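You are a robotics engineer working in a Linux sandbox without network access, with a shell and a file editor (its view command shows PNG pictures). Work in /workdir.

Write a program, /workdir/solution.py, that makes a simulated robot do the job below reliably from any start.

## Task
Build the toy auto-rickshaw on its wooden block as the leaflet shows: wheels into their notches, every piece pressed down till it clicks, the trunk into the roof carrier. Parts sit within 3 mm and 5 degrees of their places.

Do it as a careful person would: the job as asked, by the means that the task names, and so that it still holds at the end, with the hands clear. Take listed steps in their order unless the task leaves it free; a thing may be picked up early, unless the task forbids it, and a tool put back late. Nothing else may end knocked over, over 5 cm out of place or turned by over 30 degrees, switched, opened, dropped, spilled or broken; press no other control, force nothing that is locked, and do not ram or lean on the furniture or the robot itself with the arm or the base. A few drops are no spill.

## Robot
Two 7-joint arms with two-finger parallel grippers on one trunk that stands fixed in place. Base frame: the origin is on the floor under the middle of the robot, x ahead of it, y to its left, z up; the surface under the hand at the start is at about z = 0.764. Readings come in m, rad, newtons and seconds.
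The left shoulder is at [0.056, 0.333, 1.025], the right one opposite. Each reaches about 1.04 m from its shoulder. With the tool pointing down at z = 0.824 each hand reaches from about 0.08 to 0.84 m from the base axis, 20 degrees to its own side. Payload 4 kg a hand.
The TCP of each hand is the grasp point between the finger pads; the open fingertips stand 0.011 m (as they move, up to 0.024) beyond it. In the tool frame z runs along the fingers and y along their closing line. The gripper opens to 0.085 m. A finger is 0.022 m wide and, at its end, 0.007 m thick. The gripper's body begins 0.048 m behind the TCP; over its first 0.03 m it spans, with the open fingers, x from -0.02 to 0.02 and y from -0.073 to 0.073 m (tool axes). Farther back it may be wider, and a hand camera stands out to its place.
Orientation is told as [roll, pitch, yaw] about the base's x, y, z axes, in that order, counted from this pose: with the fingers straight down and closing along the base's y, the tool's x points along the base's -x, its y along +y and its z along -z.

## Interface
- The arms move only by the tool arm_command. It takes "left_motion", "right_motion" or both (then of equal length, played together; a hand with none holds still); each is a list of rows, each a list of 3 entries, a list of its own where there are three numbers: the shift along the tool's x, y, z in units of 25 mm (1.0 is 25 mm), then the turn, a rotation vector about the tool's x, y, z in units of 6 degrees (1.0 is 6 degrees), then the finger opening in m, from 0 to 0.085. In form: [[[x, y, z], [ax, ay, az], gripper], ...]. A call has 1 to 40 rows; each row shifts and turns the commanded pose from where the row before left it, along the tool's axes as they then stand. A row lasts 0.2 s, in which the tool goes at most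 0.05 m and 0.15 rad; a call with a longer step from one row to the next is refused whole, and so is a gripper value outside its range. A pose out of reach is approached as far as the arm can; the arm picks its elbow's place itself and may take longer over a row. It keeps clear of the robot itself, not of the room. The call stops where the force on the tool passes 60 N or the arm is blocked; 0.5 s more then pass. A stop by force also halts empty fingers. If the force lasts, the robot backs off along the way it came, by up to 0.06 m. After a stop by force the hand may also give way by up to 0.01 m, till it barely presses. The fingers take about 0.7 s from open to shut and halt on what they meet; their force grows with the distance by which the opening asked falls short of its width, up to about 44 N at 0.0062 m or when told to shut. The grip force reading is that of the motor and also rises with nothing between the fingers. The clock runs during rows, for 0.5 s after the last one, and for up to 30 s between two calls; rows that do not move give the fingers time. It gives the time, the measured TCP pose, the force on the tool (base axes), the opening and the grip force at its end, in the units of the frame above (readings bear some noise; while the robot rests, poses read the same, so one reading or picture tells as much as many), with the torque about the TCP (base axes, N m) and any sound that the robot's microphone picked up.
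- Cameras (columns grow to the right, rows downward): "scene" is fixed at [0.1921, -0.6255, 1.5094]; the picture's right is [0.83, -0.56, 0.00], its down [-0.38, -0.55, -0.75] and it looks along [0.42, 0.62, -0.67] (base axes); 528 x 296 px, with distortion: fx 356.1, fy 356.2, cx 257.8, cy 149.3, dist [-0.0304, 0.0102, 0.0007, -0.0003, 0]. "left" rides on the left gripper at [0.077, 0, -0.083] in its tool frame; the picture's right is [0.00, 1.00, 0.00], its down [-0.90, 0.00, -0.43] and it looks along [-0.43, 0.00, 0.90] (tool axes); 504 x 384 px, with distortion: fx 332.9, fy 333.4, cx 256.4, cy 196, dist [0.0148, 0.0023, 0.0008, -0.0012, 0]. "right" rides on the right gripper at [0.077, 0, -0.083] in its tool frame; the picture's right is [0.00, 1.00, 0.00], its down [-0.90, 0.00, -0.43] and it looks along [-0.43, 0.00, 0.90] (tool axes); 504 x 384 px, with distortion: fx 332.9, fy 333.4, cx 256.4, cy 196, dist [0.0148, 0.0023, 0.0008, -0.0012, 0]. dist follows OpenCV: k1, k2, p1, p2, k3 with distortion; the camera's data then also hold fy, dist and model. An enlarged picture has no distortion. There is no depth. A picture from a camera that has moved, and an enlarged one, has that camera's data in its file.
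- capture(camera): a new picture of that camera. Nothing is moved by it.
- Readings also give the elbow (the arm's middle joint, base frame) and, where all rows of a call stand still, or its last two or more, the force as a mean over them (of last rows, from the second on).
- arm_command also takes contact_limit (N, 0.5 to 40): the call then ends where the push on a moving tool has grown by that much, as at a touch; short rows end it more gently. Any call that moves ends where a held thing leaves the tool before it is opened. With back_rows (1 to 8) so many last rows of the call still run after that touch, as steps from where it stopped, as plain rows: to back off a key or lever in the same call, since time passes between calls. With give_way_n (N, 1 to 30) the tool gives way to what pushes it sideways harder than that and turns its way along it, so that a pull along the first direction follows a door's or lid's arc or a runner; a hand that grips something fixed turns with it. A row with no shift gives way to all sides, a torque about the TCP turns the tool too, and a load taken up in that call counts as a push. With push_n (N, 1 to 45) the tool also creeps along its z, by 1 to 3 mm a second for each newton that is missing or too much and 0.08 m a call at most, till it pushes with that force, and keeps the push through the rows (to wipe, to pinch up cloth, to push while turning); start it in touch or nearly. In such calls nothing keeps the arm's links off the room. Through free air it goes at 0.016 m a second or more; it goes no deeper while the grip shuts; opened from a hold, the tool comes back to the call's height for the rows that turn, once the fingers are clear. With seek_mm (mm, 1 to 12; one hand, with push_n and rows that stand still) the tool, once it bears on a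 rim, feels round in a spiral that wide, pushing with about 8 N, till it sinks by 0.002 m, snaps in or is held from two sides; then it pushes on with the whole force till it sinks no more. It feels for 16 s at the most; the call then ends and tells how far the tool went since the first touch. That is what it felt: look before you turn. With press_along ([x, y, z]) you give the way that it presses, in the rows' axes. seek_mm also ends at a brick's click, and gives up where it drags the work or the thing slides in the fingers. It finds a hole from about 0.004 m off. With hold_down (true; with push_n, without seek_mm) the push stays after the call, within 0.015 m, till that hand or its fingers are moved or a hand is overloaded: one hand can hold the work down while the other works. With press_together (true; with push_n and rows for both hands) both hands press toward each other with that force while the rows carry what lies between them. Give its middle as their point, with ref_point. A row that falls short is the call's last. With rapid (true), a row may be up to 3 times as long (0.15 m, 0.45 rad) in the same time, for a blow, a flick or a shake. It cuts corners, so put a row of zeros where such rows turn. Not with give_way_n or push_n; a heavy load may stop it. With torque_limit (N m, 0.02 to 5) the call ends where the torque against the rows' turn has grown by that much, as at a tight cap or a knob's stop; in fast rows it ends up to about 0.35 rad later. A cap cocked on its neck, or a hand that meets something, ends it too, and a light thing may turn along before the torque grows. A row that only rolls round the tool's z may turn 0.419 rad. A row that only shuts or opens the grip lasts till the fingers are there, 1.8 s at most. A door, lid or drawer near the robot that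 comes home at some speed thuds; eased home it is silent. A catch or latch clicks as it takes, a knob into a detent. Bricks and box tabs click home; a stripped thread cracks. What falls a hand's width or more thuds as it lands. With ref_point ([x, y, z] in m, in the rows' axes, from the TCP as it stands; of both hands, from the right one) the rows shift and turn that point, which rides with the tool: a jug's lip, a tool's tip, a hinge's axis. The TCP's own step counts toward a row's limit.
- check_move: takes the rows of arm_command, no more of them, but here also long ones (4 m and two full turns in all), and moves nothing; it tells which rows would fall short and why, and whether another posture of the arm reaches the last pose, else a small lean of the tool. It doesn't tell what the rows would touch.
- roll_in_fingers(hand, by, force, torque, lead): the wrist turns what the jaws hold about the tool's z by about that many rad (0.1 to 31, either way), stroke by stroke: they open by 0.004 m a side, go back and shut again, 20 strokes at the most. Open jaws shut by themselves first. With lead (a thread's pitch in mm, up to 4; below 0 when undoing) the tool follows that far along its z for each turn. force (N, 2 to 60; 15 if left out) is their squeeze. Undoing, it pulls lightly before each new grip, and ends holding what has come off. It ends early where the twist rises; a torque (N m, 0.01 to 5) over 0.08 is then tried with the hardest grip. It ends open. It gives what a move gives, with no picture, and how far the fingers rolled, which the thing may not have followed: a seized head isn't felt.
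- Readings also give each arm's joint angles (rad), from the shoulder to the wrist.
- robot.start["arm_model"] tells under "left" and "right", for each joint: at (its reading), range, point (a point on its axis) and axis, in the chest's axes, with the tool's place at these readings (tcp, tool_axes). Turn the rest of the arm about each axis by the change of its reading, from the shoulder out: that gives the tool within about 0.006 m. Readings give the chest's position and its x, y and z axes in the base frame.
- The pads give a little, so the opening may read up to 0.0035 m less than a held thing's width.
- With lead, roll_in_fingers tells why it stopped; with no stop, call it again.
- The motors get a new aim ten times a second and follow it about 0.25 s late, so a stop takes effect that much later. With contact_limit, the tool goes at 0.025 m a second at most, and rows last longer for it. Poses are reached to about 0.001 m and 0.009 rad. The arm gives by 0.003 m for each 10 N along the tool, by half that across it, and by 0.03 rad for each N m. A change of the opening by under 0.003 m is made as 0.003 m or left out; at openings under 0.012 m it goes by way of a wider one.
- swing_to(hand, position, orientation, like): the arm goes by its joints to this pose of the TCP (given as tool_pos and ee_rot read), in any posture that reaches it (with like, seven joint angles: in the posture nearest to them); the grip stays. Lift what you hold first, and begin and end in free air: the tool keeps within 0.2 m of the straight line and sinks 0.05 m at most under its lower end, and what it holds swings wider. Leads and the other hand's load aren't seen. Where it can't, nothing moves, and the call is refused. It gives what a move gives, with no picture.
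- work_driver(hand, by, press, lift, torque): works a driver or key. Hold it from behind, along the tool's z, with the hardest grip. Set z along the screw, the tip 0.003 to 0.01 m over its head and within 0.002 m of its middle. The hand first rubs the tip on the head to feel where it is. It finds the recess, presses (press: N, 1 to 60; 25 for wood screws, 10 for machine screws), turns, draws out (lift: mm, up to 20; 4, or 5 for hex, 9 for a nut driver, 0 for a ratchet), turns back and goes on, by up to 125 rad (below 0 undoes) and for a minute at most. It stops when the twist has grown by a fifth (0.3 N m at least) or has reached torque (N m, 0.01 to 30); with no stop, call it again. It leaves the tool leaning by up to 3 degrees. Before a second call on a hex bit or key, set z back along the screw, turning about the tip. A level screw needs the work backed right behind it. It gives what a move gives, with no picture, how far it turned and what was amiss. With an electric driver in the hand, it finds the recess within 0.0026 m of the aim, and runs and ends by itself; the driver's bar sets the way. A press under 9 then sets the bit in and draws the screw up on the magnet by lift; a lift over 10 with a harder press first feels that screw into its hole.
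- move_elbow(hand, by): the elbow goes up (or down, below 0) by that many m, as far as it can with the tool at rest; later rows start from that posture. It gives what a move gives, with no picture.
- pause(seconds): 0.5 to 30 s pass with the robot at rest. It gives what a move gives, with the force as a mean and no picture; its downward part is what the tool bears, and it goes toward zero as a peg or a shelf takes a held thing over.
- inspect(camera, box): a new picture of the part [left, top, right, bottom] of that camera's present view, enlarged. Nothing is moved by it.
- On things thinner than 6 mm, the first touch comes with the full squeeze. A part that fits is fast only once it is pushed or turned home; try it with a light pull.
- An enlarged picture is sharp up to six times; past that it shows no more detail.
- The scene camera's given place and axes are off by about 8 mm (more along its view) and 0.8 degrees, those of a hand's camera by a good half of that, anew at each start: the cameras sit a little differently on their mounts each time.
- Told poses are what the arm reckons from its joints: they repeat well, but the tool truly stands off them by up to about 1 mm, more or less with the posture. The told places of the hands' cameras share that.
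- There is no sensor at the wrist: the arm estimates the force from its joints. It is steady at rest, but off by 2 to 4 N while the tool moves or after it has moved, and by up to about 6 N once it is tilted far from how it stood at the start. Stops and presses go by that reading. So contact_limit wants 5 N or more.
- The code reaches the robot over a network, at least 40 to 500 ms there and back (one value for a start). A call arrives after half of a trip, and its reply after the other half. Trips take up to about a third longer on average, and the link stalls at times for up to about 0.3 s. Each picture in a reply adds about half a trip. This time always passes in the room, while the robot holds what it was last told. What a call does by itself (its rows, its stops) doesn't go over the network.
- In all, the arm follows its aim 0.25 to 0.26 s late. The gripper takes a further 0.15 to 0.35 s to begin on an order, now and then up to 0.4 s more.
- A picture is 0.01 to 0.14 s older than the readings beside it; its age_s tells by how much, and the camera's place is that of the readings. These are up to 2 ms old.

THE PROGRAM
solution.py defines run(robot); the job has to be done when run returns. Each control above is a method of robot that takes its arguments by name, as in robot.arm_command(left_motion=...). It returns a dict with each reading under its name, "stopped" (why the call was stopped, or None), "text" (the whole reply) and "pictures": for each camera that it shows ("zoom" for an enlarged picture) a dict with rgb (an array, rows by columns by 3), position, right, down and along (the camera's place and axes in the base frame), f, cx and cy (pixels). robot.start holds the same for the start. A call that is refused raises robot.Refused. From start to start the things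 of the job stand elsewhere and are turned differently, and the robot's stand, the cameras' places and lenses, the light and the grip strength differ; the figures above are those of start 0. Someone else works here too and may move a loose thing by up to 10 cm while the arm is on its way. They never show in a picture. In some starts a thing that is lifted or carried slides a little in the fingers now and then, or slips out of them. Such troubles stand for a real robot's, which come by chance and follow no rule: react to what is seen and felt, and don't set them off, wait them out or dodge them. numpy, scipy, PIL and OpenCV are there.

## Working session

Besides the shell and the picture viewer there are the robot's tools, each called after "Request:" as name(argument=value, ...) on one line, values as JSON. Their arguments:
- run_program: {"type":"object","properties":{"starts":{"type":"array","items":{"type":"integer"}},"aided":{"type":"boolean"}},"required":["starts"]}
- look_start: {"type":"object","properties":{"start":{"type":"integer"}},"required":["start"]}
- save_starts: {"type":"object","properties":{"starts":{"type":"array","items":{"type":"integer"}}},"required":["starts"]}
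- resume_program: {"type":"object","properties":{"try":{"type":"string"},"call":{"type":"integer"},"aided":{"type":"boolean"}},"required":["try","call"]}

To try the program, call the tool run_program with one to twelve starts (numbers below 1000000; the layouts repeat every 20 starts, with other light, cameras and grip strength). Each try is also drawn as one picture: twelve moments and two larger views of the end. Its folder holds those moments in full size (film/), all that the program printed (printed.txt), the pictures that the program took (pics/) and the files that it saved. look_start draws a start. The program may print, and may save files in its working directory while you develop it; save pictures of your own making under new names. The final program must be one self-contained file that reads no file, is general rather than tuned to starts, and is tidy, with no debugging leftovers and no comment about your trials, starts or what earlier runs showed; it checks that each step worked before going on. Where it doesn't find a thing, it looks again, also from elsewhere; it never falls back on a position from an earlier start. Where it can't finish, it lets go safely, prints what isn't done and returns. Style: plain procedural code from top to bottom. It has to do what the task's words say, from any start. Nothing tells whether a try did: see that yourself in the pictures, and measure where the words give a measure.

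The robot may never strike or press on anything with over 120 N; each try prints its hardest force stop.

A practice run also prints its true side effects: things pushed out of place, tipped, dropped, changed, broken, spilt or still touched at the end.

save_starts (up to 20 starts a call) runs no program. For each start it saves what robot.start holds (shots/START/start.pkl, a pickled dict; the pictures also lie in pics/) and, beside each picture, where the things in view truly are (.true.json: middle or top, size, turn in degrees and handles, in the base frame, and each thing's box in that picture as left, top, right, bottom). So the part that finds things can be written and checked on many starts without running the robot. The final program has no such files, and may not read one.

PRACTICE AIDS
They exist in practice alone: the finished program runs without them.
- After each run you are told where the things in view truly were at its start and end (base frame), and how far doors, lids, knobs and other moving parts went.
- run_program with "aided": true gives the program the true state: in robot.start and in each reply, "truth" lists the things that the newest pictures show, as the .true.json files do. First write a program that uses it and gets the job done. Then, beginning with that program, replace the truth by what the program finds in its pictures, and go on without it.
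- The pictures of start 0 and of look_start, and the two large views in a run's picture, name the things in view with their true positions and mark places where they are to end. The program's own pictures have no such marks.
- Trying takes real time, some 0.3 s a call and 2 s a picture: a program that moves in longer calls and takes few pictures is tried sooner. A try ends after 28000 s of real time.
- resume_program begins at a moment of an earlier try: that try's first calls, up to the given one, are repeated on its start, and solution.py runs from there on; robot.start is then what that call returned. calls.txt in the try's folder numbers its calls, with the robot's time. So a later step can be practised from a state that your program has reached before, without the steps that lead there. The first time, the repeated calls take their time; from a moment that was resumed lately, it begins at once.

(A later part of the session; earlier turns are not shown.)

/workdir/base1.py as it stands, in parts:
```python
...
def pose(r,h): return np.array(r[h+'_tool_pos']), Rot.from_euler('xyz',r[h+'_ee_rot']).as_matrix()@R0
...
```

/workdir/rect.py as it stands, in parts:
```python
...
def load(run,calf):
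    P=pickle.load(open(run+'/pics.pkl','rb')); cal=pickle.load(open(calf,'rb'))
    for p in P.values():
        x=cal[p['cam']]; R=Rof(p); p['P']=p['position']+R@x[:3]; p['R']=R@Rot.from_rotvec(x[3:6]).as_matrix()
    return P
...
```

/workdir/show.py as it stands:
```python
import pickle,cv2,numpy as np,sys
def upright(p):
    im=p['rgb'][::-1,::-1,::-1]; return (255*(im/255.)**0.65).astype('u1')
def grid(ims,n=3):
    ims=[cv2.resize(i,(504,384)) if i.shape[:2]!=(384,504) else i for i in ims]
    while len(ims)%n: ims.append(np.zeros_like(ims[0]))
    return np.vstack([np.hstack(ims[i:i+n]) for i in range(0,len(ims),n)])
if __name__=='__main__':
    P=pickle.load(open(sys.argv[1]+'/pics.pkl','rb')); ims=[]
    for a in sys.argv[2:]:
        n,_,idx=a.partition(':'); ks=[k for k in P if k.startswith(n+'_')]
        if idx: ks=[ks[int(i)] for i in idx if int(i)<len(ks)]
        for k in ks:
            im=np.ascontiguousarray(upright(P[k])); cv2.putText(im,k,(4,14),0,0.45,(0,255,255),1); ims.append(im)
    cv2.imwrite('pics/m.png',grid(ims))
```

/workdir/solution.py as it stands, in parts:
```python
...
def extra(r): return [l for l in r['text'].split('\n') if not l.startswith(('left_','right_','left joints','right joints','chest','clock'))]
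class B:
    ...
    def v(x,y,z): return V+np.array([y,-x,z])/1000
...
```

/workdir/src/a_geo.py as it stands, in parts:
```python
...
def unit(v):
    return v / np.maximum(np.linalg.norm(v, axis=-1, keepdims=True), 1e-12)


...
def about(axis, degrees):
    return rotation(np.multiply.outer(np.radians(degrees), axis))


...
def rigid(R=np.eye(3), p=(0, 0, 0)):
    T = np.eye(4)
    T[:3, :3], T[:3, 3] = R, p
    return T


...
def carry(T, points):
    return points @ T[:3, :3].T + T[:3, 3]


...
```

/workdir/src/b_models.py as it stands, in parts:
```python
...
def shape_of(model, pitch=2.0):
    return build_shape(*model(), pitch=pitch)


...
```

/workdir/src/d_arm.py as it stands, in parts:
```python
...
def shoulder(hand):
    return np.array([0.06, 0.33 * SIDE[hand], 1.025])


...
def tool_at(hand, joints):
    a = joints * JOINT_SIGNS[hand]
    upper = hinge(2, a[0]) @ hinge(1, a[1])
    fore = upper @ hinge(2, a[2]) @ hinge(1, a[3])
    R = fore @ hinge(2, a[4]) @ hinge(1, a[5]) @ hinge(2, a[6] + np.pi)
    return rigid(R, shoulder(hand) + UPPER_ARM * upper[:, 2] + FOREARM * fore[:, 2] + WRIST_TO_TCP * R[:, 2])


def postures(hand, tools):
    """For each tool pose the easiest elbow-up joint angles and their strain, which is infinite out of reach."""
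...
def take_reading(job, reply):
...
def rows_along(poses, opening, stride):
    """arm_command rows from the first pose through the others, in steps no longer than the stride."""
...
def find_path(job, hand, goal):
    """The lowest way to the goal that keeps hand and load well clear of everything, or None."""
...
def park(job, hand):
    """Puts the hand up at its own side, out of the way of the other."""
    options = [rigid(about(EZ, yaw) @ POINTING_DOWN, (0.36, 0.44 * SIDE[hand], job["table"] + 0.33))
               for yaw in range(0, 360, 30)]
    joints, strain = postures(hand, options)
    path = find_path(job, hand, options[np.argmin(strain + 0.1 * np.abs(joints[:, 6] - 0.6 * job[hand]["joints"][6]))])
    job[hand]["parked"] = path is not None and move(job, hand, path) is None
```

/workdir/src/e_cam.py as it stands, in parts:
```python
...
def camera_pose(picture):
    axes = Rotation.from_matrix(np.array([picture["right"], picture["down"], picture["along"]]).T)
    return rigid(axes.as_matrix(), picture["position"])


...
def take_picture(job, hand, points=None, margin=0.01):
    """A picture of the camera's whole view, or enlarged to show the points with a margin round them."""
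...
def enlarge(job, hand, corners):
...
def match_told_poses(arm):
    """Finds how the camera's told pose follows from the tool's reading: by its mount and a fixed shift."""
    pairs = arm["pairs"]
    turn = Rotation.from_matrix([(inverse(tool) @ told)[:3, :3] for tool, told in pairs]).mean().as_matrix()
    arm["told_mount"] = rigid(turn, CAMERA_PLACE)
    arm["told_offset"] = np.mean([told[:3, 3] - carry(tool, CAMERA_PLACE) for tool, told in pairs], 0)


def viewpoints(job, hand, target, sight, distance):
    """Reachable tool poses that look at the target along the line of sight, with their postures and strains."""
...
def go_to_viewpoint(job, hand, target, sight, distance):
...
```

```bash
cd /workdir && df -h . | tail -1; ls runs/007_start13/pics | wc -l; ls runs/007_start13/pics | head -4; du -sh runs/007_start13; cat shots/0/pics/000_scene.true.json | head -c 600
cat > src/f_world.py <<'EOF'
# ---------------------------------------------------------------- what is known about the room

def table_model():
    return [box(4000, 4000, (-100, 0), "wood")], []


def start_job(robot):
    job = dict(robot=robot, table=0.764, poses={}, fitted=[], clicks=0, survey=[], leaflet=[],
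               shapes={name: shape_of(entry["model"]) for name, entry in KIT.items()})
    job["shapes"].update(frame=shape_of(frame_model), board=shape_of(board_model, 4.0))
    job.update({hand: dict(opening=WIDEST, holds=None, parked=True) for hand in HANDS})
    take_reading(job, robot.start)
    for hand in HANDS:
        arm, picture = job[hand], robot.start["pictures"][hand]
        arm["lens"] = dict(f=picture["f"], c=np.array([picture["cx"], picture["cy"]]),
                           size=np.array(picture["rgb"].shape[1::-1]))
        arm["pairs"] = [(arm["reading"], camera_pose(picture))]
        match_told_poses(arm)
        arm["mount"] = arm["told_mount"]
    return job


def known_things(job, without=()):
    return [(job["shapes"][name], T) for name, T in job["poses"].items() if name not in without]


def obstacles(job, without=()):
    return [(shape_of(table_model, 2000.0), rigid(p=EZ * job["table"])), *job["leaflet"], *known_things(job, without)]
EOF
cat > x_collect.py <<'EOF'
import pickle,time
def still_held(job,hand): return True
def run(robot):
    job=start_job(robot); out={}
    def keep(name,v):
        out[name]=dict(jpg=cv2.imencode('.jpg',v['rgb'],[cv2.IMWRITE_JPEG_QUALITY,97,cv2.IMWRITE_JPEG_SAMPLING_FACTOR,cv2.IMWRITE_JPEG_SAMPLING_FACTOR_444])[1],f=v['f'],c=v['c'],told=v['told'],hand=v['hand'],width=v['width'],reading=job[v['hand']]['reading'])
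    def tiles(name,hand):
        keep(name+'/full',take_picture(job,hand))
        for i in (0,1):
            for j in (0,1): keep(name+f'/{i}{j}',enlarge(job,hand,np.array([[i,j],[i+1,j+1]])*job[hand]['lens']['size']/2))
    def log(*a): print(*a,'t=%.0f'%(time.time()-t0),[np.round(job[h]['joints'],2).tolist() for h in HANDS if h in a])
    t0=time.time(); park(job,'left'); log('left','parked')
    ok=go_to_viewpoint(job,'right',np.array([0.55,0,0.78]),-EZ,0.46); log('right','first',ok); tiles('first','right')
    tr=robot.capture(camera='right')['truth']; tr=tr if isinstance(tr,list) else tr['things']
    fr=[t for t in tr if 'frame' in str(t.get('name'))]; print(fr or tr)
    c=np.array(fr[0].get('centre',fr[0].get('middle'))); F=rigid(about(EZ,-90),(c[0],c[1]-0.0035,0.805)); job['poses'].update(frame=F,board=F)
    for n,e in KIT.items(): job['poses'][n]=F@e['pocket']
    for hand in ('right','left'):
        s=SIDE[hand]; out_=unit((F[:3,3]-shoulder(hand))*[1,1,0])
        for k,(az,tilt) in enumerate(((0,0),(75,35),(0,42),(-75,35),(180,20))):
            d=about(EZ,az)@out_*np.sin(np.radians(tilt))-EZ*np.cos(np.radians(tilt))
            ok=go_to_viewpoint(job,hand,F[:3,3],d,0.27); log(hand,'cal',k,ok)
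            if ok: keep(f'cal{hand}{k}',take_picture(job,hand,carry(F,job['shapes']['frame']['hull']),0.015))
        for k,(x,y) in enumerate(((120,-30),(120,190),(360,190),(360,-30))):
            ok=go_to_viewpoint(job,hand,carry(F,np.array([-s*x,y,-41])*MM),-EZ,0.40); log(hand,'survey',k,ok)
            if ok: tiles(f'survey{hand}{k}',hand)
    pickle.dump(dict(pics=out,F=F,start={h:job[h]['pairs'][0] for h in HANDS},lens={h:job[h]['lens'] for h in HANDS}),open('survey.pkl','wb'))
EOF
cat > build.sh <<'EOF'
#!/bin/bash
# usage: build.sh [extra files] -> solution.py
cd /workdir; python - "$@" <<'PY'
import glob,sys
open('solution.py','w').write('\n\n\n'.join(open(f).read().strip('\n') for f in sorted(glob.glob('src/*.py'))+sys.argv[1:])+'\n')
PY
EOF
chmod +x build.sh && ./build.sh x_collect.py && python -c "
import solution as s, pickle, time, numpy as np
class R: start=pickle.load(open('shots/0/start.pkl','rb'))
t=time.time(); job=s.start_job(R); print(time.time()-t)
for h in s.HANDS:
    print(s.tool_at(h,job[h]['joints'])-job[h]['tool']); print(s.postures(h,job[h]['tool']),job[h]['joints'])
tools,j,st=s.viewpoints(job,'right',np.array([0.55,0,0.78]),-s.EZ,0.46); print(st.round(2))
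t=time.time(); p=s.find_path(job,'right',tools[st.argmin()]); print(len(p),time.time()-t,len(s.rows_along([job['right']['tool']]+p,85,.045)))
" 2>&1 | cut -c1-200
```

```text
/dev/vda        252G  1.7G   80G   3% /
304
000_left.json
000_left.png
000_right.json
000_right.png
125M	runs/007_start13
{"time_s": 0.0, "things": [{"name": "rear axle", "centre": [0.685, 0.071, 0.797], "size": [0.05, 0.106, 0.05], "yaw": -90.0, "tilt": 3, "foot_top_z": [0.771, 0.823], "box": [247, 130, 282, 156]}, {"name": "front wheel", "centre": [0.624, -0.064, 0.797], "size": [0.05, 0.034, 0.05], "yaw": -4.0, "tilt": 0, "foot_top_z": [0.772, 0.822], "box": [265, 168, 282, 184]}, {"name": "toy trunk", "centre": [0.585, -0.37, 0.793], "size": [0.054, 0.038, 0.026], "yaw": -90.0, "tilt": 0, "foot_top_z": [0.78, 0.806], "box": [325, 249, 355, 280]}, {"name": "toy floor", "centre": [0.49, 0.28, 0.798], "size": [00.6243813037872314
[[ 6.94773503e-07 -2.24218660e-03 -1.39821993e-03  1.65963928e-02]
 [-2.24201173e-03 -2.55568270e-06  2.91105245e-04  1.03059365e-03]
 [ 1.39756875e-03  2.89755265e-04 -1.77655935e-06 -7.62297943e-03]
 [ 0.00000000e+00  0.00000000e+00  0.00000000e+00  0.00000000e+00]]
(array([[-0.94702071,  0.36308358, -1.36703976,  1.51431989,  0.35610606,
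         1.54997844,  2.72829313]]), array([0.71501447])) [-0.911  0.613 -1.649  1.487  0.616  1.684  2.464]
[[ 2.88964104e-06  6.03653437e-04  6.45863862e-04  4.14548562e-03]
 [ 6.08061256e-04  5.95619504e-07  2.15493488e-03  1.07520869e-03]
 [-6.41453253e-04  2.15782396e-03 -4.98899372e-07 -1.46381160e-03]
 [ 0.00000000e+00  0.00000000e+00  0.00000000e+00  0.00000000e+00]]
(array([[5.79076193e-01, 3.83561217e-01, 1.82654143e-16, 1.31300387e+00,
        2.79184452e-03, 1.44445416e+00, 2.56016346e+00]]), array([0.00037988])) [ 0.34   0.41  -0.372  1.304  0.148  1.452  2.438]
[0.37 0.04 0.04 0.04 0.04 0.04 0.09 0.94]
14 0.04805302619934082 14
```

Request:
run_program(starts=[0,1,8], aided=true)

```text
start 0: the program crashed; ended at 10 s after 8 calls; force stops 0; side effects: none; picture: runs/011_start0/film.png
truly, at the start (base frame, m): rear axle middle [0.685, 0.071, 0.797], turned -90.0 degrees; front wheel middle [0.624, -0.064, 0.797], turned -4.0 degrees; toy trunk middle [0.585, -0.37, 0.793], turned -90.0 degrees; toy floor middle [0.49, 0.28, 0.798], turned -90.0 degrees; front mudguard middle [0.402, 0.128, 0.783], turned 154.0 degrees; toy headlamp middle [0.605, 0.189, 0.789], turned -90.0 degrees; passenger seat middle [0.596, 0.456, 0.789], turned 85.0 degrees; driver seat middle [0.761, 0.44, 0.78], turned 49.0 degrees; toy handlebar middle [0.605, 0.245, 0.806], turned -90.0 degrees; front cowl middle [0.788, -0.264, 0.772], turned 14.0 degrees; toy windscreen middle [0.665, -0.225, 0.796], turned -90.0 degrees; rear shell middle [0.665, -0.359, 0.821], turned -90.0 degrees; grille door middle [0.71, 0.36, 0.817], turned -90.0 degrees; grille door middle [0.67, 0.36, 0.817], turned -90.0 degrees; toy canopy middle [0.49, -0.273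, 0.792], turned -90.0 degrees; roof carrier middle [0.732, -0.109, 0.783], turned 156.0 degrees
truly, at the end (base frame, m): rear axle middle [0.685, 0.071, 0.797], turned -90.0 degrees; front wheel middle [0.624, -0.064, 0.797], turned -4.0 degrees; toy trunk middle [0.585, -0.37, 0.793], turned -90.0 degrees; toy floor middle [0.49, 0.28, 0.798], turned -90.0 degrees; front mudguard middle [0.402, 0.128, 0.783], turned 154.0 degrees; toy headlamp middle [0.605, 0.189, 0.789], turned -90.0 degrees; passenger seat middle [0.596, 0.456, 0.789], turned 85.0 degrees; driver seat middle [0.761, 0.44, 0.78], turned 49.0 degrees; toy handlebar middle [0.605, 0.245, 0.806], turned -90.0 degrees; front cowl middle [0.788, -0.264, 0.772], turned 14.0 degrees; toy windscreen middle [0.665, -0.225, 0.796], turned -90.0 degrees; rear shell middle [0.665, -0.359, 0.821], turned -90.0 degrees; grille door middle [0.71, 0.36, 0.817], turned -90.0 degrees; grille door middle [0.67, 0.36, 0.817], turned -90.0 degrees; toy canopy middle [0.49, -0.273, 0.792], turned -90.0 degrees; roof carrier middle [0.732, -0.109, 0.783], turned 156.0 degrees
e': 'toy trunk', 'centre': [0.585, -0.37, 0.793], 'size': [0.054, 0.038, 0.026], 'yaw': -90.0, 'tilt': 0, 'foot_top_z': [0.78, 0.806]}, {'name': 'toy floor', 'centre': [0.49, 0.28, 0.798], 'size': [0.18, 0.11, 0.051], 'yaw': -90.0, 'tilt': 0, 'foot_top_z': [0.773, 0.824]}, {'name': 'front mudguard', 'centre': [0.402, 0.128, 0.783], 'size': [0.078, 0.036, 0.043], 'yaw': 154.0, 'tilt': 20, 'foot_top_z': [0.749, 0.817]}, {'name': 'toy headlamp', 'centre': [0.605, 0.189, 0.789], 'size': [0.023, 0.022, 0.032], 'yaw': -90.0, 'tilt': 0, 'foot_top_z': [0.773, 0.805]}, {'name': 'passenger seat', 'centre': [0.596, 0.456, 0.789], 'size': [0.042, 0.068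, 0.063], 'yaw': 85.0, 'tilt': 80, 'foot_top_z': [0.763, 0.815]}, {'name': 'driver seat', 'centre': [0.761, 0.44, 0.78], 'size': [0.024, 0.034, 0.031], 'yaw': 49.0, 'tilt': 90, 'foot_top_z': [0.764, 0.796]}, {'name': 'toy handlebar', 'centre': [0.605, 0.245, 0.806], 'size': [0.011, 0.066, 0.065], 'yaw': -90.0, 'tilt': 0, 'foot_top_z': [0.773, 0.838]}, {'name': 'front cowl', 'centre': [0.788, -0.264, 0.772], 'size': [0.017, 0.084, 0.056], 'yaw': 14.0, 'tilt': 90, 'foot_top_z': [0.764, 0.781]}, {'name': 'toy windscreen', 'centre': [0.665, -0.225, 0.796], 'size': [0.006, 0.082, 0.047], 'yaw': -90.0, 'tilt': 0, 'foot_top_z': [0.773, 0.82]}, {'name': 'rear shell', 'centre': [0.665, -0.359, 0.821], 'size': [0.067, 0.11, 0.096], 'yaw': -90.0, 'tilt': 0, 'foot_top_z': [0.773, 0.869]}, {'name': 'grille door', 'centre': [0.71, 0.36, 0.817], 'size': [0.086, 0.006, 0.088], 'yaw': -90.0, 'tilt': 0, 'foot_top_z': [0.773, 0.861]}, {'name': 'grille door', 'centre': [0.67, 0.36, 0.817], 'size': [0.086, 0.006, 0.088], 'yaw': -90.0, 'tilt': 0, 'foot_top_z': [0.773, 0.861]}, {'name': 'toy canopy', 'centre': [0.49, -0.273, 0.792], 'size': [0.189, 0.114, 0.039], 'yaw': -90.0, 'tilt': 0, 'foot_top_z': [0.773, 0.812]}, {'name': 'roof carrier', 'centre': [0.732, -0.109, 0.783], 'size': [0.068, 0.054, 0.021], 'yaw': 156.0, 'tilt': 1, 'foot_top_z': [0.771, 0.794]}]
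Traceback (most recent call last):
  File "solution.py", line 897, in run
    c=np.array(fr[0].get('centre',fr[0].get('middle'))); F=rigid(about(EZ,-90),(c[0],c[1]-0.0035,0.805)); job['poses'].update(frame=F,board=F)
               ~~^^^
IndexError: list index out of range

start 1: the program crashed; ended at 9 s after 8 calls; force stops 0; side effects: none; picture: runs/011_start1/film.png
truly, at the start (base frame, m): rear axle middle [0.848, -0.079, 0.789], turned -2.0 degrees; front wheel middle [0.49, -0.168, 0.797], turned 132.0 degrees; toy trunk middle [0.573, -0.517, 0.786], turned -142.0 degrees; toy floor middle [0.54, 0.18, 0.798], turned -90.0 degrees; front mudguard middle [0.71, 0.054, 0.794], turned 104.0 degrees; toy headlamp middle [0.655, 0.089, 0.789], turned -90.0 degrees; passenger seat middle [0.655, 0.282, 0.804], turned -90.0 degrees; driver seat middle [0.578, 0.348, 0.78], turned 90.0 degrees; toy handlebar middle [0.655, 0.145, 0.806], turned -90.0 degrees; front cowl middle [0.715, -0.375, 0.801], turned -90.0 degrees; toy windscreen middle [0.715, -0.325, 0.796], turned -90.0 degrees; rear shell middle [0.715, -0.459, 0.821], turned -90.0 degrees; grille door middle [0.76, 0.26, 0.817], turned -90.0 degrees; grille door middle [0.72, 0.26, 0.817], turned -90.0 degrees; toy canopy middle [0.54, -0.373, 0.792], turned -90.0 degrees; roof carrier middle [0.715, -0.225, 0.783], turned -90.0 degrees
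truly, at the end (base frame, m): rear axle middle [0.848, -0.079, 0.789], turned -2.0 degrees; front wheel middle [0.49, -0.168, 0.797], turned 132.0 degrees; toy trunk middle [0.573, -0.517, 0.786], turned -142.0 degrees; toy floor middle [0.54, 0.18, 0.798], turned -90.0 degrees; front mudguard middle [0.71, 0.054, 0.794], turned 104.0 degrees; toy headlamp middle [0.655, 0.089, 0.789], turned -90.0 degrees; passenger seat middle [0.655, 0.282, 0.804], turned -90.0 degrees; driver seat middle [0.578, 0.348, 0.78], turned 90.0 degrees; toy handlebar middle [0.655, 0.145, 0.806], turned -90.0 degrees; front cowl middle [0.715, -0.375, 0.801], turned -90.0 degrees; toy windscreen middle [0.715, -0.325, 0.796], turned -90.0 degrees; rear shell middle [0.715, -0.459, 0.821], turned -90.0 degrees; grille door middle [0.76, 0.26, 0.817], turned -90.0 degrees; grille door middle [0.72, 0.26, 0.817], turned -90.0 degrees; toy canopy middle [0.54, -0.373, 0.792], turned -90.0 degrees; roof carrier middle [0.715, -0.225, 0.783], turned -90.0 degrees
 'toy trunk', 'centre': [0.573, -0.517, 0.786], 'size': [0.054, 0.038, 0.026], 'yaw': -142.0, 'tilt': 19, 'foot_top_z': [0.764, 0.809]}, {'name': 'toy floor', 'centre': [0.54, 0.18, 0.798], 'size': [0.18, 0.11, 0.051], 'yaw': -90.0, 'tilt': 0, 'foot_top_z': [0.773, 0.824]}, {'name': 'front mudguard', 'centre': [0.71, 0.054, 0.794], 'size': [0.078, 0.036, 0.043], 'yaw': 104.0, 'tilt': 1, 'foot_top_z': [0.772, 0.817]}, {'name': 'toy headlamp', 'centre': [0.655, 0.089, 0.789], 'size': [0.023, 0.022, 0.032], 'yaw': -90.0, 'tilt': 0, 'foot_top_z': [0.773, 0.805]}, {'name': 'passenger seat', 'centre': [0.655, 0.282, 0.804], 'size': [0.042, 0.068, 0.063], 'yaw': -90.0, 'tilt': 0, 'foot_top_z': [0.773, 0.836]}, {'name': 'driver seat', 'centre':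 [0.578, 0.348, 0.78], 'size': [0.024, 0.034, 0.031], 'yaw': 90.0, 'tilt': 87, 'foot_top_z': [0.764, 0.796]}, {'name': 'toy handlebar', 'centre': [0.655, 0.145, 0.806], 'size': [0.011, 0.066, 0.065], 'yaw': -90.0, 'tilt': 0, 'foot_top_z': [0.773, 0.838]}, {'name': 'front cowl', 'centre': [0.715, -0.375, 0.801], 'size': [0.017, 0.084, 0.056], 'yaw': -90.0, 'tilt': 0, 'foot_top_z': [0.773, 0.829]}, {'name': 'toy windscreen', 'centre': [0.715, -0.325, 0.796], 'size': [0.006, 0.082, 0.047], 'yaw': -90.0, 'tilt': 0, 'foot_top_z': [0.773, 0.82]}, {'name': 'rear shell', 'centre': [0.715, -0.459, 0.821], 'size': [0.067, 0.11, 0.096], 'yaw': -90.0, 'tilt': 0, 'foot_top_z': [0.773, 0.869]}, {'name': 'grille door', 'centre': [0.76, 0.26, 0.817], 'size': [0.086, 0.006, 0.088], 'yaw': -90.0, 'tilt': 0, 'foot_top_z': [0.773, 0.861]}, {'name': 'grille door', 'centre': [0.72, 0.26, 0.817], 'size': [0.086, 0.006, 0.088], 'yaw': -90.0, 'tilt': 0, 'foot_top_z': [0.773, 0.861]}, {'name': 'toy canopy', 'centre': [0.54, -0.373, 0.792], 'size': [0.189, 0.114, 0.039], 'yaw': -90.0, 'tilt': 0, 'foot_top_z': [0.773, 0.812]}, {'name': 'roof carrier', 'centre': [0.715, -0.225, 0.783], 'size': [0.068, 0.054, 0.021], 'yaw': -90.0, 'tilt': 0, 'foot_top_z': [0.773, 0.794]}]
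Traceback (most recent call last):
  File "solution.py", line 897, in run
    c=np.array(fr[0].get('centre',fr[0].get('middle'))); F=rigid(about(EZ,-90),(c[0],c[1]-0.0035,0.805)); job['poses'].update(frame=F,board=F)
               ~~^^^
IndexError: list index out of range

start 8: the program crashed; ended at 10 s after 8 calls; force stops 0; side effects: none; picture: runs/011_start8/film.png
truly, at the start (base frame, m): rear axle middle [0.749, 0.135, 0.797], turned 179.0 degrees; front wheel middle [0.783, -0.027, 0.781], turned 44.0 degrees; toy trunk middle [0.59, -0.225, 0.793], turned 93.0 degrees; toy floor middle [0.49, 0.33, 0.798], turned -90.0 degrees; front mudguard middle [0.662, 0.187, 0.792], turned 130.0 degrees; toy headlamp middle [0.496, 0.498, 0.773], turned -31.0 degrees; passenger seat middle [0.605, 0.432, 0.804], turned -90.0 degrees; driver seat middle [0.766, 0.462, 0.778], turned -11.0 degrees; toy handlebar middle [0.605, 0.295, 0.806], turned -90.0 degrees; front cowl middle [0.665, -0.225, 0.801], turned -90.0 degrees; toy windscreen middle [0.665, -0.175, 0.796], turned -90.0 degrees; rear shell middle [0.665, -0.309, 0.821], turned -90.0 degrees; grille door middle [0.71, 0.41, 0.817], turned -90.0 degrees; grille door middle [0.67, 0.41, 0.817], turned -90.0 degrees; toy canopy middle [0.49, -0.223, 0.792], turned -90.0 degrees; roof carrier middle [0.665, -0.075, 0.783], turned -90.0 degrees
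truly, at the end (base frame, m): rear axle middle [0.749, 0.135, 0.797], turned 179.0 degrees; front wheel middle [0.783, -0.027, 0.781], turned 44.0 degrees; toy trunk middle [0.59, -0.225, 0.793], turned 93.0 degrees; toy floor middle [0.49, 0.33, 0.798], turned -90.0 degrees; front mudguard middle [0.662, 0.187, 0.792], turned 130.0 degrees; toy headlamp middle [0.496, 0.498, 0.773], turned -31.0 degrees; passenger seat middle [0.605, 0.432, 0.804], turned -90.0 degrees; driver seat middle [0.766, 0.462, 0.778], turned -11.0 degrees; toy handlebar middle [0.605, 0.295, 0.806], turned -90.0 degrees; front cowl middle [0.665, -0.225, 0.801], turned -90.0 degrees; toy windscreen middle [0.665, -0.175, 0.796], turned -90.0 degrees; rear shell middle [0.665, -0.309, 0.821], turned -90.0 degrees; grille door middle [0.71, 0.41, 0.817], turned -90.0 degrees; grille door middle [0.67, 0.41, 0.817], turned -90.0 degrees; toy canopy middle [0.49, -0.223, 0.792], turned -90.0 degrees; roof carrier middle [0.665, -0.075, 0.783], turned -90.0 degrees
 'toy trunk', 'centre': [0.59, -0.225, 0.793], 'size': [0.054, 0.038, 0.026], 'yaw': 93.0, 'tilt': 0, 'foot_top_z': [0.78, 0.806]}, {'name': 'toy floor', 'centre': [0.49, 0.33, 0.798], 'size': [0.18, 0.11, 0.051], 'yaw': -90.0, 'tilt': 0, 'foot_top_z': [0.773, 0.824]}, {'name': 'front mudguard', 'centre': [0.662, 0.187, 0.792], 'size': [0.078, 0.036, 0.043], 'yaw': 130.0, 'tilt': 16, 'foot_top_z': [0.763, 0.822]}, {'name': 'toy headlamp', 'centre': [0.496, 0.498, 0.773], 'size': [0.023, 0.022, 0.032], 'yaw': -31.0, 'tilt': 75, 'foot_top_z': [0.758, 0.788]}, {'name': 'passenger seat', 'centre': [0.605, 0.432, 0.804], 'size': [0.042, 0.068, 0.063], 'yaw': -90.0, 'tilt': 0, 'foot_top_z': [0.773, 0.836]}, {'name': 'driver seat', 'centre':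 [0.766, 0.462, 0.778], 'size': [0.024, 0.034, 0.031], 'yaw': -11.0, 'tilt': 98, 'foot_top_z': [0.764, 0.792]}, {'name': 'toy handlebar', 'centre': [0.605, 0.295, 0.806], 'size': [0.011, 0.066, 0.065], 'yaw': -90.0, 'tilt': 0, 'foot_top_z': [0.773, 0.838]}, {'name': 'front cowl', 'centre': [0.665, -0.225, 0.801], 'size': [0.017, 0.084, 0.056], 'yaw': -90.0, 'tilt': 0, 'foot_top_z': [0.773, 0.829]}, {'name': 'toy windscreen', 'centre': [0.665, -0.175, 0.796], 'size': [0.006, 0.082, 0.047], 'yaw': -90.0, 'tilt': 0, 'foot_top_z': [0.773, 0.82]}, {'name': 'rear shell', 'centre': [0.665, -0.309, 0.821], 'size': [0.067, 0.11, 0.096], 'yaw': -90.0, 'tilt': 0, 'foot_top_z': [0.773, 0.869]}, {'name': 'grille door', 'centre': [0.71, 0.41, 0.817], 'size': [0.086, 0.006, 0.088], 'yaw': -90.0, 'tilt': 0, 'foot_top_z': [0.773, 0.861]}, {'name': 'grille door', 'centre': [0.67, 0.41, 0.817], 'size': [0.086, 0.006, 0.088], 'yaw': -90.0, 'tilt': 0, 'foot_top_z': [0.773, 0.861]}, {'name': 'toy canopy', 'centre': [0.49, -0.223, 0.792], 'size': [0.189, 0.114, 0.039], 'yaw': -90.0, 'tilt': 0, 'foot_top_z': [0.773, 0.812]}, {'name': 'roof carrier', 'centre': [0.665, -0.075, 0.783], 'size': [0.068, 0.054, 0.021], 'yaw': -90.0, 'tilt': 0, 'foot_top_z': [0.773, 0.794]}]
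Traceback (most recent call last):
  File "solution.py", line 897, in run
    c=np.array(fr[0].get('centre',fr[0].get('middle'))); F=rigid(about(EZ,-90),(c[0],c[1]-0.0035,0.805)); job['poses'].update(frame=F,board=F)
               ~~^^^
IndexError: list index out of range
```

```bash
cd /workdir && python - <<'EOF'
s=open('x_collect.py').read()
s=s.replace("fr=[t for t in tr if 'frame' in str(t.get('name'))]; print(fr or tr)","fr=[t for t in tr if 'floor' in str(t.get('name'))]")
s=s.replace("(c[0],c[1]-0.0035,0.805)","(c[0]+0.05,c[1]-0.275,0.805)")
s=s.replace("def log(*a): print(*a,'t=%.0f'%(time.time()-t0),[np.round(job[h]['joints'],2).tolist() for h in HANDS if h in a])","lf=open('log.txt','w')\n    def log(*a): print(*a,'t=%.0f'%(time.time()-t0),[np.round(job[h]['joints'],2).tolist() for h in HANDS if h in a],file=lf,flush=True)")
open('x_collect.py','w').write(s)
EOF
./build.sh x_collect.py
```

```text
(no output)
```

Request:
run_program(starts=[0,1], aided=true)

```text
start 0: the program ran to its end; ended at 77 s after 77 calls; force stops 0; side effects: none; picture: runs/012_start0/film.png
truly, at the start (base frame, m): rear axle middle [0.685, 0.071, 0.797], turned -90.0 degrees; front wheel middle [0.624, -0.064, 0.797], turned -4.0 degrees; toy trunk middle [0.585, -0.37, 0.793], turned -90.0 degrees; toy floor middle [0.49, 0.28, 0.798], turned -90.0 degrees; front mudguard middle [0.402, 0.128, 0.783], turned 154.0 degrees; toy headlamp middle [0.605, 0.189, 0.789], turned -90.0 degrees; passenger seat middle [0.596, 0.456, 0.789], turned 85.0 degrees; driver seat middle [0.761, 0.44, 0.78], turned 49.0 degrees; toy handlebar middle [0.605, 0.245, 0.806], turned -90.0 degrees; front cowl middle [0.788, -0.264, 0.772], turned 14.0 degrees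; toy windscreen middle [0.665, -0.225, 0.796], turned -90.0 degrees; rear shell middle [0.665, -0.359, 0.821], turned -90.0 degrees; grille door middle [0.71, 0.36, 0.817], turned -90.0 degrees; grille door middle [0.67, 0.36, 0.817], turned -90.0 degrees; toy canopy middle [0.49, -0.273, 0.792], turned -90.0 degrees; roof carrier middle [0.732, -0.109, 0.783], turned 156.0 degrees
truly, at the end (base frame, m): rear axle middle [0.685, 0.071, 0.797], turned -90.0 degrees; toy trunk middle [0.585, -0.37, 0.793], turned -90.0 degrees; toy floor middle [0.49, 0.28, 0.798], turned -90.0 degrees; front mudguard middle [0.402, 0.128, 0.783], turned 154.0 degrees; toy headlamp middle [0.605, 0.189, 0.789], turned -90.0 degrees; passenger seat middle [0.596, 0.456, 0.789], turned 85.0 degrees; driver seat middle [0.761, 0.44, 0.78], turned 49.0 degrees; toy handlebar middle [0.605, 0.245, 0.806], turned -90.0 degrees; front cowl middle [0.788, -0.264, 0.772], turned 14.0 degrees; toy windscreen middle [0.665, -0.225, 0.796], turned -90.0 degrees; rear shell middle [0.665, -0.359, 0.821], turned -90.0 degrees; grille door middle [0.71, 0.36, 0.817], turned -90.0 degrees; grille door middle [0.67, 0.36, 0.817], turned -90.0 degrees; toy canopy middle [0.49, -0.273, 0.792], turned -90.0 degrees

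start 1: the program ran to its end; ended at 64 s after 69 calls; force stops 0; side effects: none; picture: runs/012_start1/film.png
truly, at the start (base frame, m): rear axle middle [0.848, -0.079, 0.789], turned -2.0 degrees; front wheel middle [0.49, -0.168, 0.797], turned 132.0 degrees; toy trunk middle [0.573, -0.517, 0.786], turned -142.0 degrees; toy floor middle [0.54, 0.18, 0.798], turned -90.0 degrees; front mudguard middle [0.71, 0.054, 0.794], turned 104.0 degrees; toy headlamp middle [0.655, 0.089, 0.789], turned -90.0 degrees; passenger seat middle [0.655, 0.282, 0.804], turned -90.0 degrees; driver seat middle [0.578, 0.348, 0.78], turned 90.0 degrees; toy handlebar middle [0.655, 0.145, 0.806], turned -90.0 degrees; front cowl middle [0.715, -0.375, 0.801], turned -90.0 degrees; toy windscreen middle [0.715, -0.325, 0.796], turned -90.0 degrees; rear shell middle [0.715, -0.459, 0.821], turned -90.0 degrees; grille door middle [0.76, 0.26, 0.817], turned -90.0 degrees; grille door middle [0.72, 0.26, 0.817], turned -90.0 degrees; toy canopy middle [0.54, -0.373, 0.792], turned -90.0 degrees; roof carrier middle [0.715, -0.225, 0.783], turned -90.0 degrees
truly, at the end (base frame, m): rear axle middle [0.848, -0.079, 0.789], turned -2.0 degrees; toy trunk middle [0.573, -0.517, 0.786], turned -142.0 degrees; toy floor middle [0.54, 0.18, 0.798], turned -90.0 degrees; front mudguard middle [0.71, 0.054, 0.794], turned 104.0 degrees; toy headlamp middle [0.655, 0.089, 0.789], turned -90.0 degrees; passenger seat middle [0.655, 0.282, 0.804], turned -90.0 degrees; driver seat middle [0.578, 0.348, 0.78], turned 90.0 degrees; toy handlebar middle [0.655, 0.145, 0.806], turned -90.0 degrees; front cowl middle [0.715, -0.375, 0.801], turned -90.0 degrees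; toy windscreen middle [0.715, -0.325, 0.796], turned -90.0 degrees; rear shell middle [0.715, -0.459, 0.821], turned -90.0 degrees; grille door middle [0.76, 0.26, 0.817], turned -90.0 degrees; grille door middle [0.72, 0.26, 0.817], turned -90.0 degrees; toy canopy middle [0.54, -0.373, 0.792], turned -90.0 degrees; roof carrier middle [0.715, -0.225, 0.783], turned -90.0 degrees
```

```bash
cd /workdir && cat runs/012_start0/log.txt runs/012_start1/log.txt; cat > sv.py <<'EOF'
import pickle,cv2,numpy as np,sys
from show import grid
D=pickle.load(open(sys.argv[1]+'/survey.pkl','rb')); P=D['pics']
ks=[k for k in P if any(a in k for a in sys.argv[2:])]
print([(k,P[k]['f'],P[k]['c']) for k in P if k.startswith('first')])
ims=[]
for k in ks:
    im=cv2.imdecode(P[k]['jpg'],1)[...,::-1].copy(); cv2.putText(im,k,(4,14),0,0.5,(0,255,255),1); ims.append(im)
cv2.imwrite('pics/m.png',grid(ims))
EOF
python sv.py runs/012_start0 full
```

```text
left parked t=3 [[-1.34, 0.07, -1.04, 1.67, 0.06, 1.43, 1.33]]
right first True t=5 [[0.36, 0.48, -0.07, 0.98, -0.2, 1.52, 0.95]]
right cal 0 True t=9 [[0.37, 0.52, -0.06, 1.44, -0.22, 1.03, 1.06]]
right cal 1 True t=12 [[0.04, 0.51, -0.05, 1.77, -0.83, 0.91, 0.71]]
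right cal 2 True t=16 [[0.27, 0.34, -0.52, 1.89, 0.52, 0.56, 2.77]]
right cal 3 True t=19 [[0.83, 0.77, -0.11, 1.02, 0.42, 1.46, 1.67]]
right cal 4 True t=22 [[0.53, 0.85, 0.04, 0.77, -0.14, 1.63, 0.5]]
right survey 0 True t=24 [[0.48, 0.15, 0.14, 1.68, -0.13, 1.05, 0.4]]
right survey 1 True t=28 [[0.28, 0.68, 0.14, 0.86, -0.22, 1.36, 0.52]]
right survey 2 True t=32 [[-0.02, 0.59, 0.24, 1.03, -0.28, 1.3, 0.58]]
right survey 3 True t=36 [[-0.01, 0.06, 0.22, 1.78, -0.18, 1.08, 0.62]]
left cal 0 True t=42 [[-0.1, 0.8, -0.95, 1.25, 0.39, 1.25, 1.01]]
left cal 1 True t=43 [[0.49, 0.63, -0.69, 1.46, 0.82, 1.24, 0.6]]
left cal 2 True t=46 [[-0.07, 0.58, -1.21, 1.94, 1.18, 0.9, 2.43]]
left cal 3 True t=50 [[-0.42, 1.19, -1.01, 1.07, 0.04, 1.35, 1.85]]
left cal 4 True t=53 [[0.36, 0.87, -0.42, 0.79, 0.2, 1.62, 0.35]]
left survey 0 True t=55 [[-0.03, 0.18, -0.43, 1.67, -0.02, 1.06, 0.33]]
left survey 1 True t=58 [[0.06, 0.7, -0.36, 0.86, 0.12, 1.35, 0.39]]
left survey 2 True t=62 [[-0.29, 0.61, -0.28, 1.01, 0.04, 1.29, 0.43]]
left survey 3 True t=66 [[-0.53, 0.09, -0.3, 1.75, -0.15, 1.09, 0.65]]
left parked t=2 [[-0.46, 0.02, -0.1, 1.69, -0.0, 1.43, 1.4]]
right first True t=5 [[0.08, 0.56, -0.68, 0.94, 0.15, 1.54, 0.78]]
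right cal 0 True t=9 [[-0.13, 0.55, -0.59, 1.5, 0.14, 0.96, 0.63]]
right cal 1 True t=11 [[-0.48, 0.57, -0.59, 1.76, -0.46, 0.74, 0.28]]
right cal 2 True t=17 [[-0.16, 0.5, -1.06, 1.94, 1.1, 0.81, 2.5]]
right cal 3 True t=19 [[0.44, 0.84, -0.61, 1.0, 0.76, 1.59, 1.56]]
right cal 4 True t=22 [[0.17, 0.87, -0.44, 0.8, 0.22, 1.61, 0.32]]
right survey 0 True t=24 [[-0.18, 0.21, -0.44, 1.63, 0.06, 1.05, 0.1]]
right survey 1 True t=27 [[-0.01, 0.77, -0.34, 0.74, 0.18, 1.39, 0.16]]
right survey 2 True t=31 [[-0.3, 0.76, -0.25, 0.74, 0.13, 1.39, 0.15]]
right survey 3 True t=35 [[-0.61, 0.21, -0.33, 1.62, -0.02, 1.06, 0.32]]
left cal 0 True t=40 [[0.35, 0.86, -0.37, 0.84, 0.03, 1.36, 1.15]]
left cal 1 True t=42 [[0.84, 0.81, -0.18, 0.96, 0.5, 1.33, 1.12]]
left cal 2 True t=45 [[-0.05, 0.61, -0.8, 1.7, 0.34, 0.49, 2.3]]
left cal 3 True t=47 [[-0.12, 1.19, -0.71, 0.82, -0.24, 1.38, 1.65]]
left cal 4 False t=48 [[-0.12, 1.19, -0.71, 0.82, -0.24, 1.38, 1.65]]
left survey 0 True t=49 [[0.09, 0.64, -0.5, 1.0, 0.03, 1.48, 1.25]]
left survey 1 False t=51 [[0.09, 0.64, -0.5, 1.0, 0.03, 1.48, 1.25]]
left survey 2 True t=53 [[-0.1, 0.81, -0.21, 0.62, -0.01, 1.5, 0.65]]
left survey 3 True t=56 [[-0.26, 0.23, -0.27, 1.59, -0.13, 1.12, 0.74]]
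[('first/full', 334.0, array([255.6, 195.5])), ('first/00', 667.3, array([510.1, 390.7])), ('first/01', 668.4, array([510.5,   8.1])), ('first/10', 667.3, array([  9.6, 390.7])), ('first/11', 668.4, array([9.2, 8.1]))]
```

View /workdir/pics/m.png

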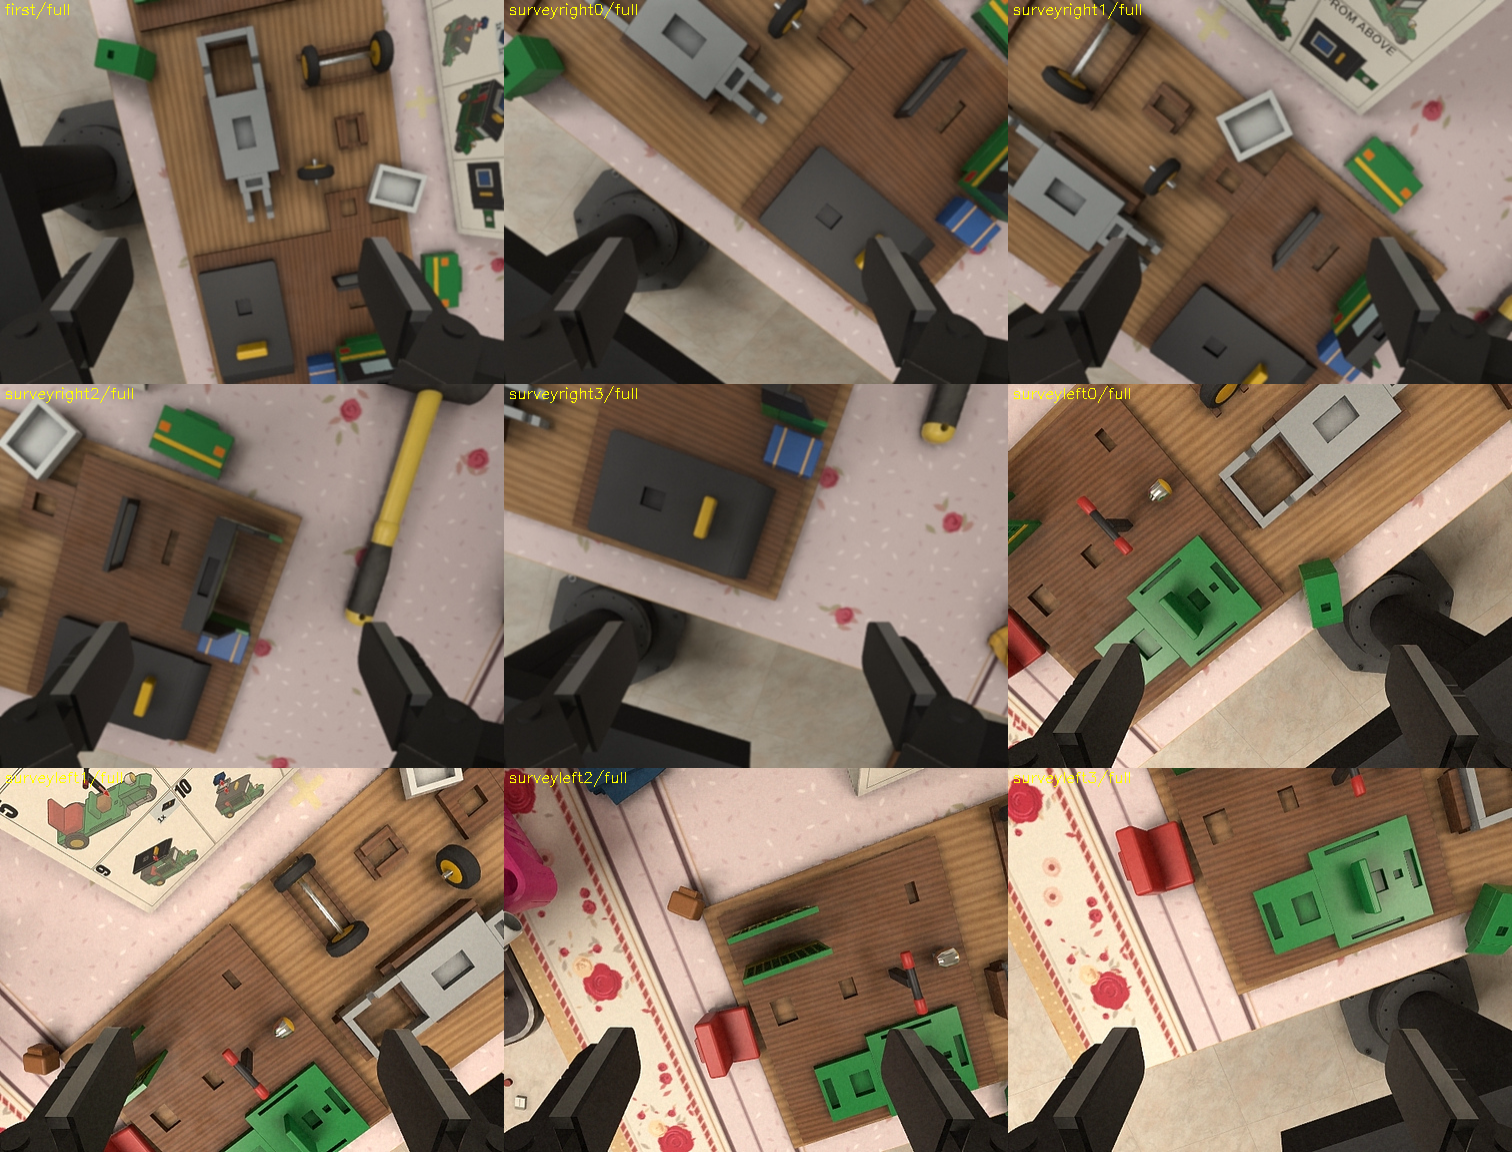

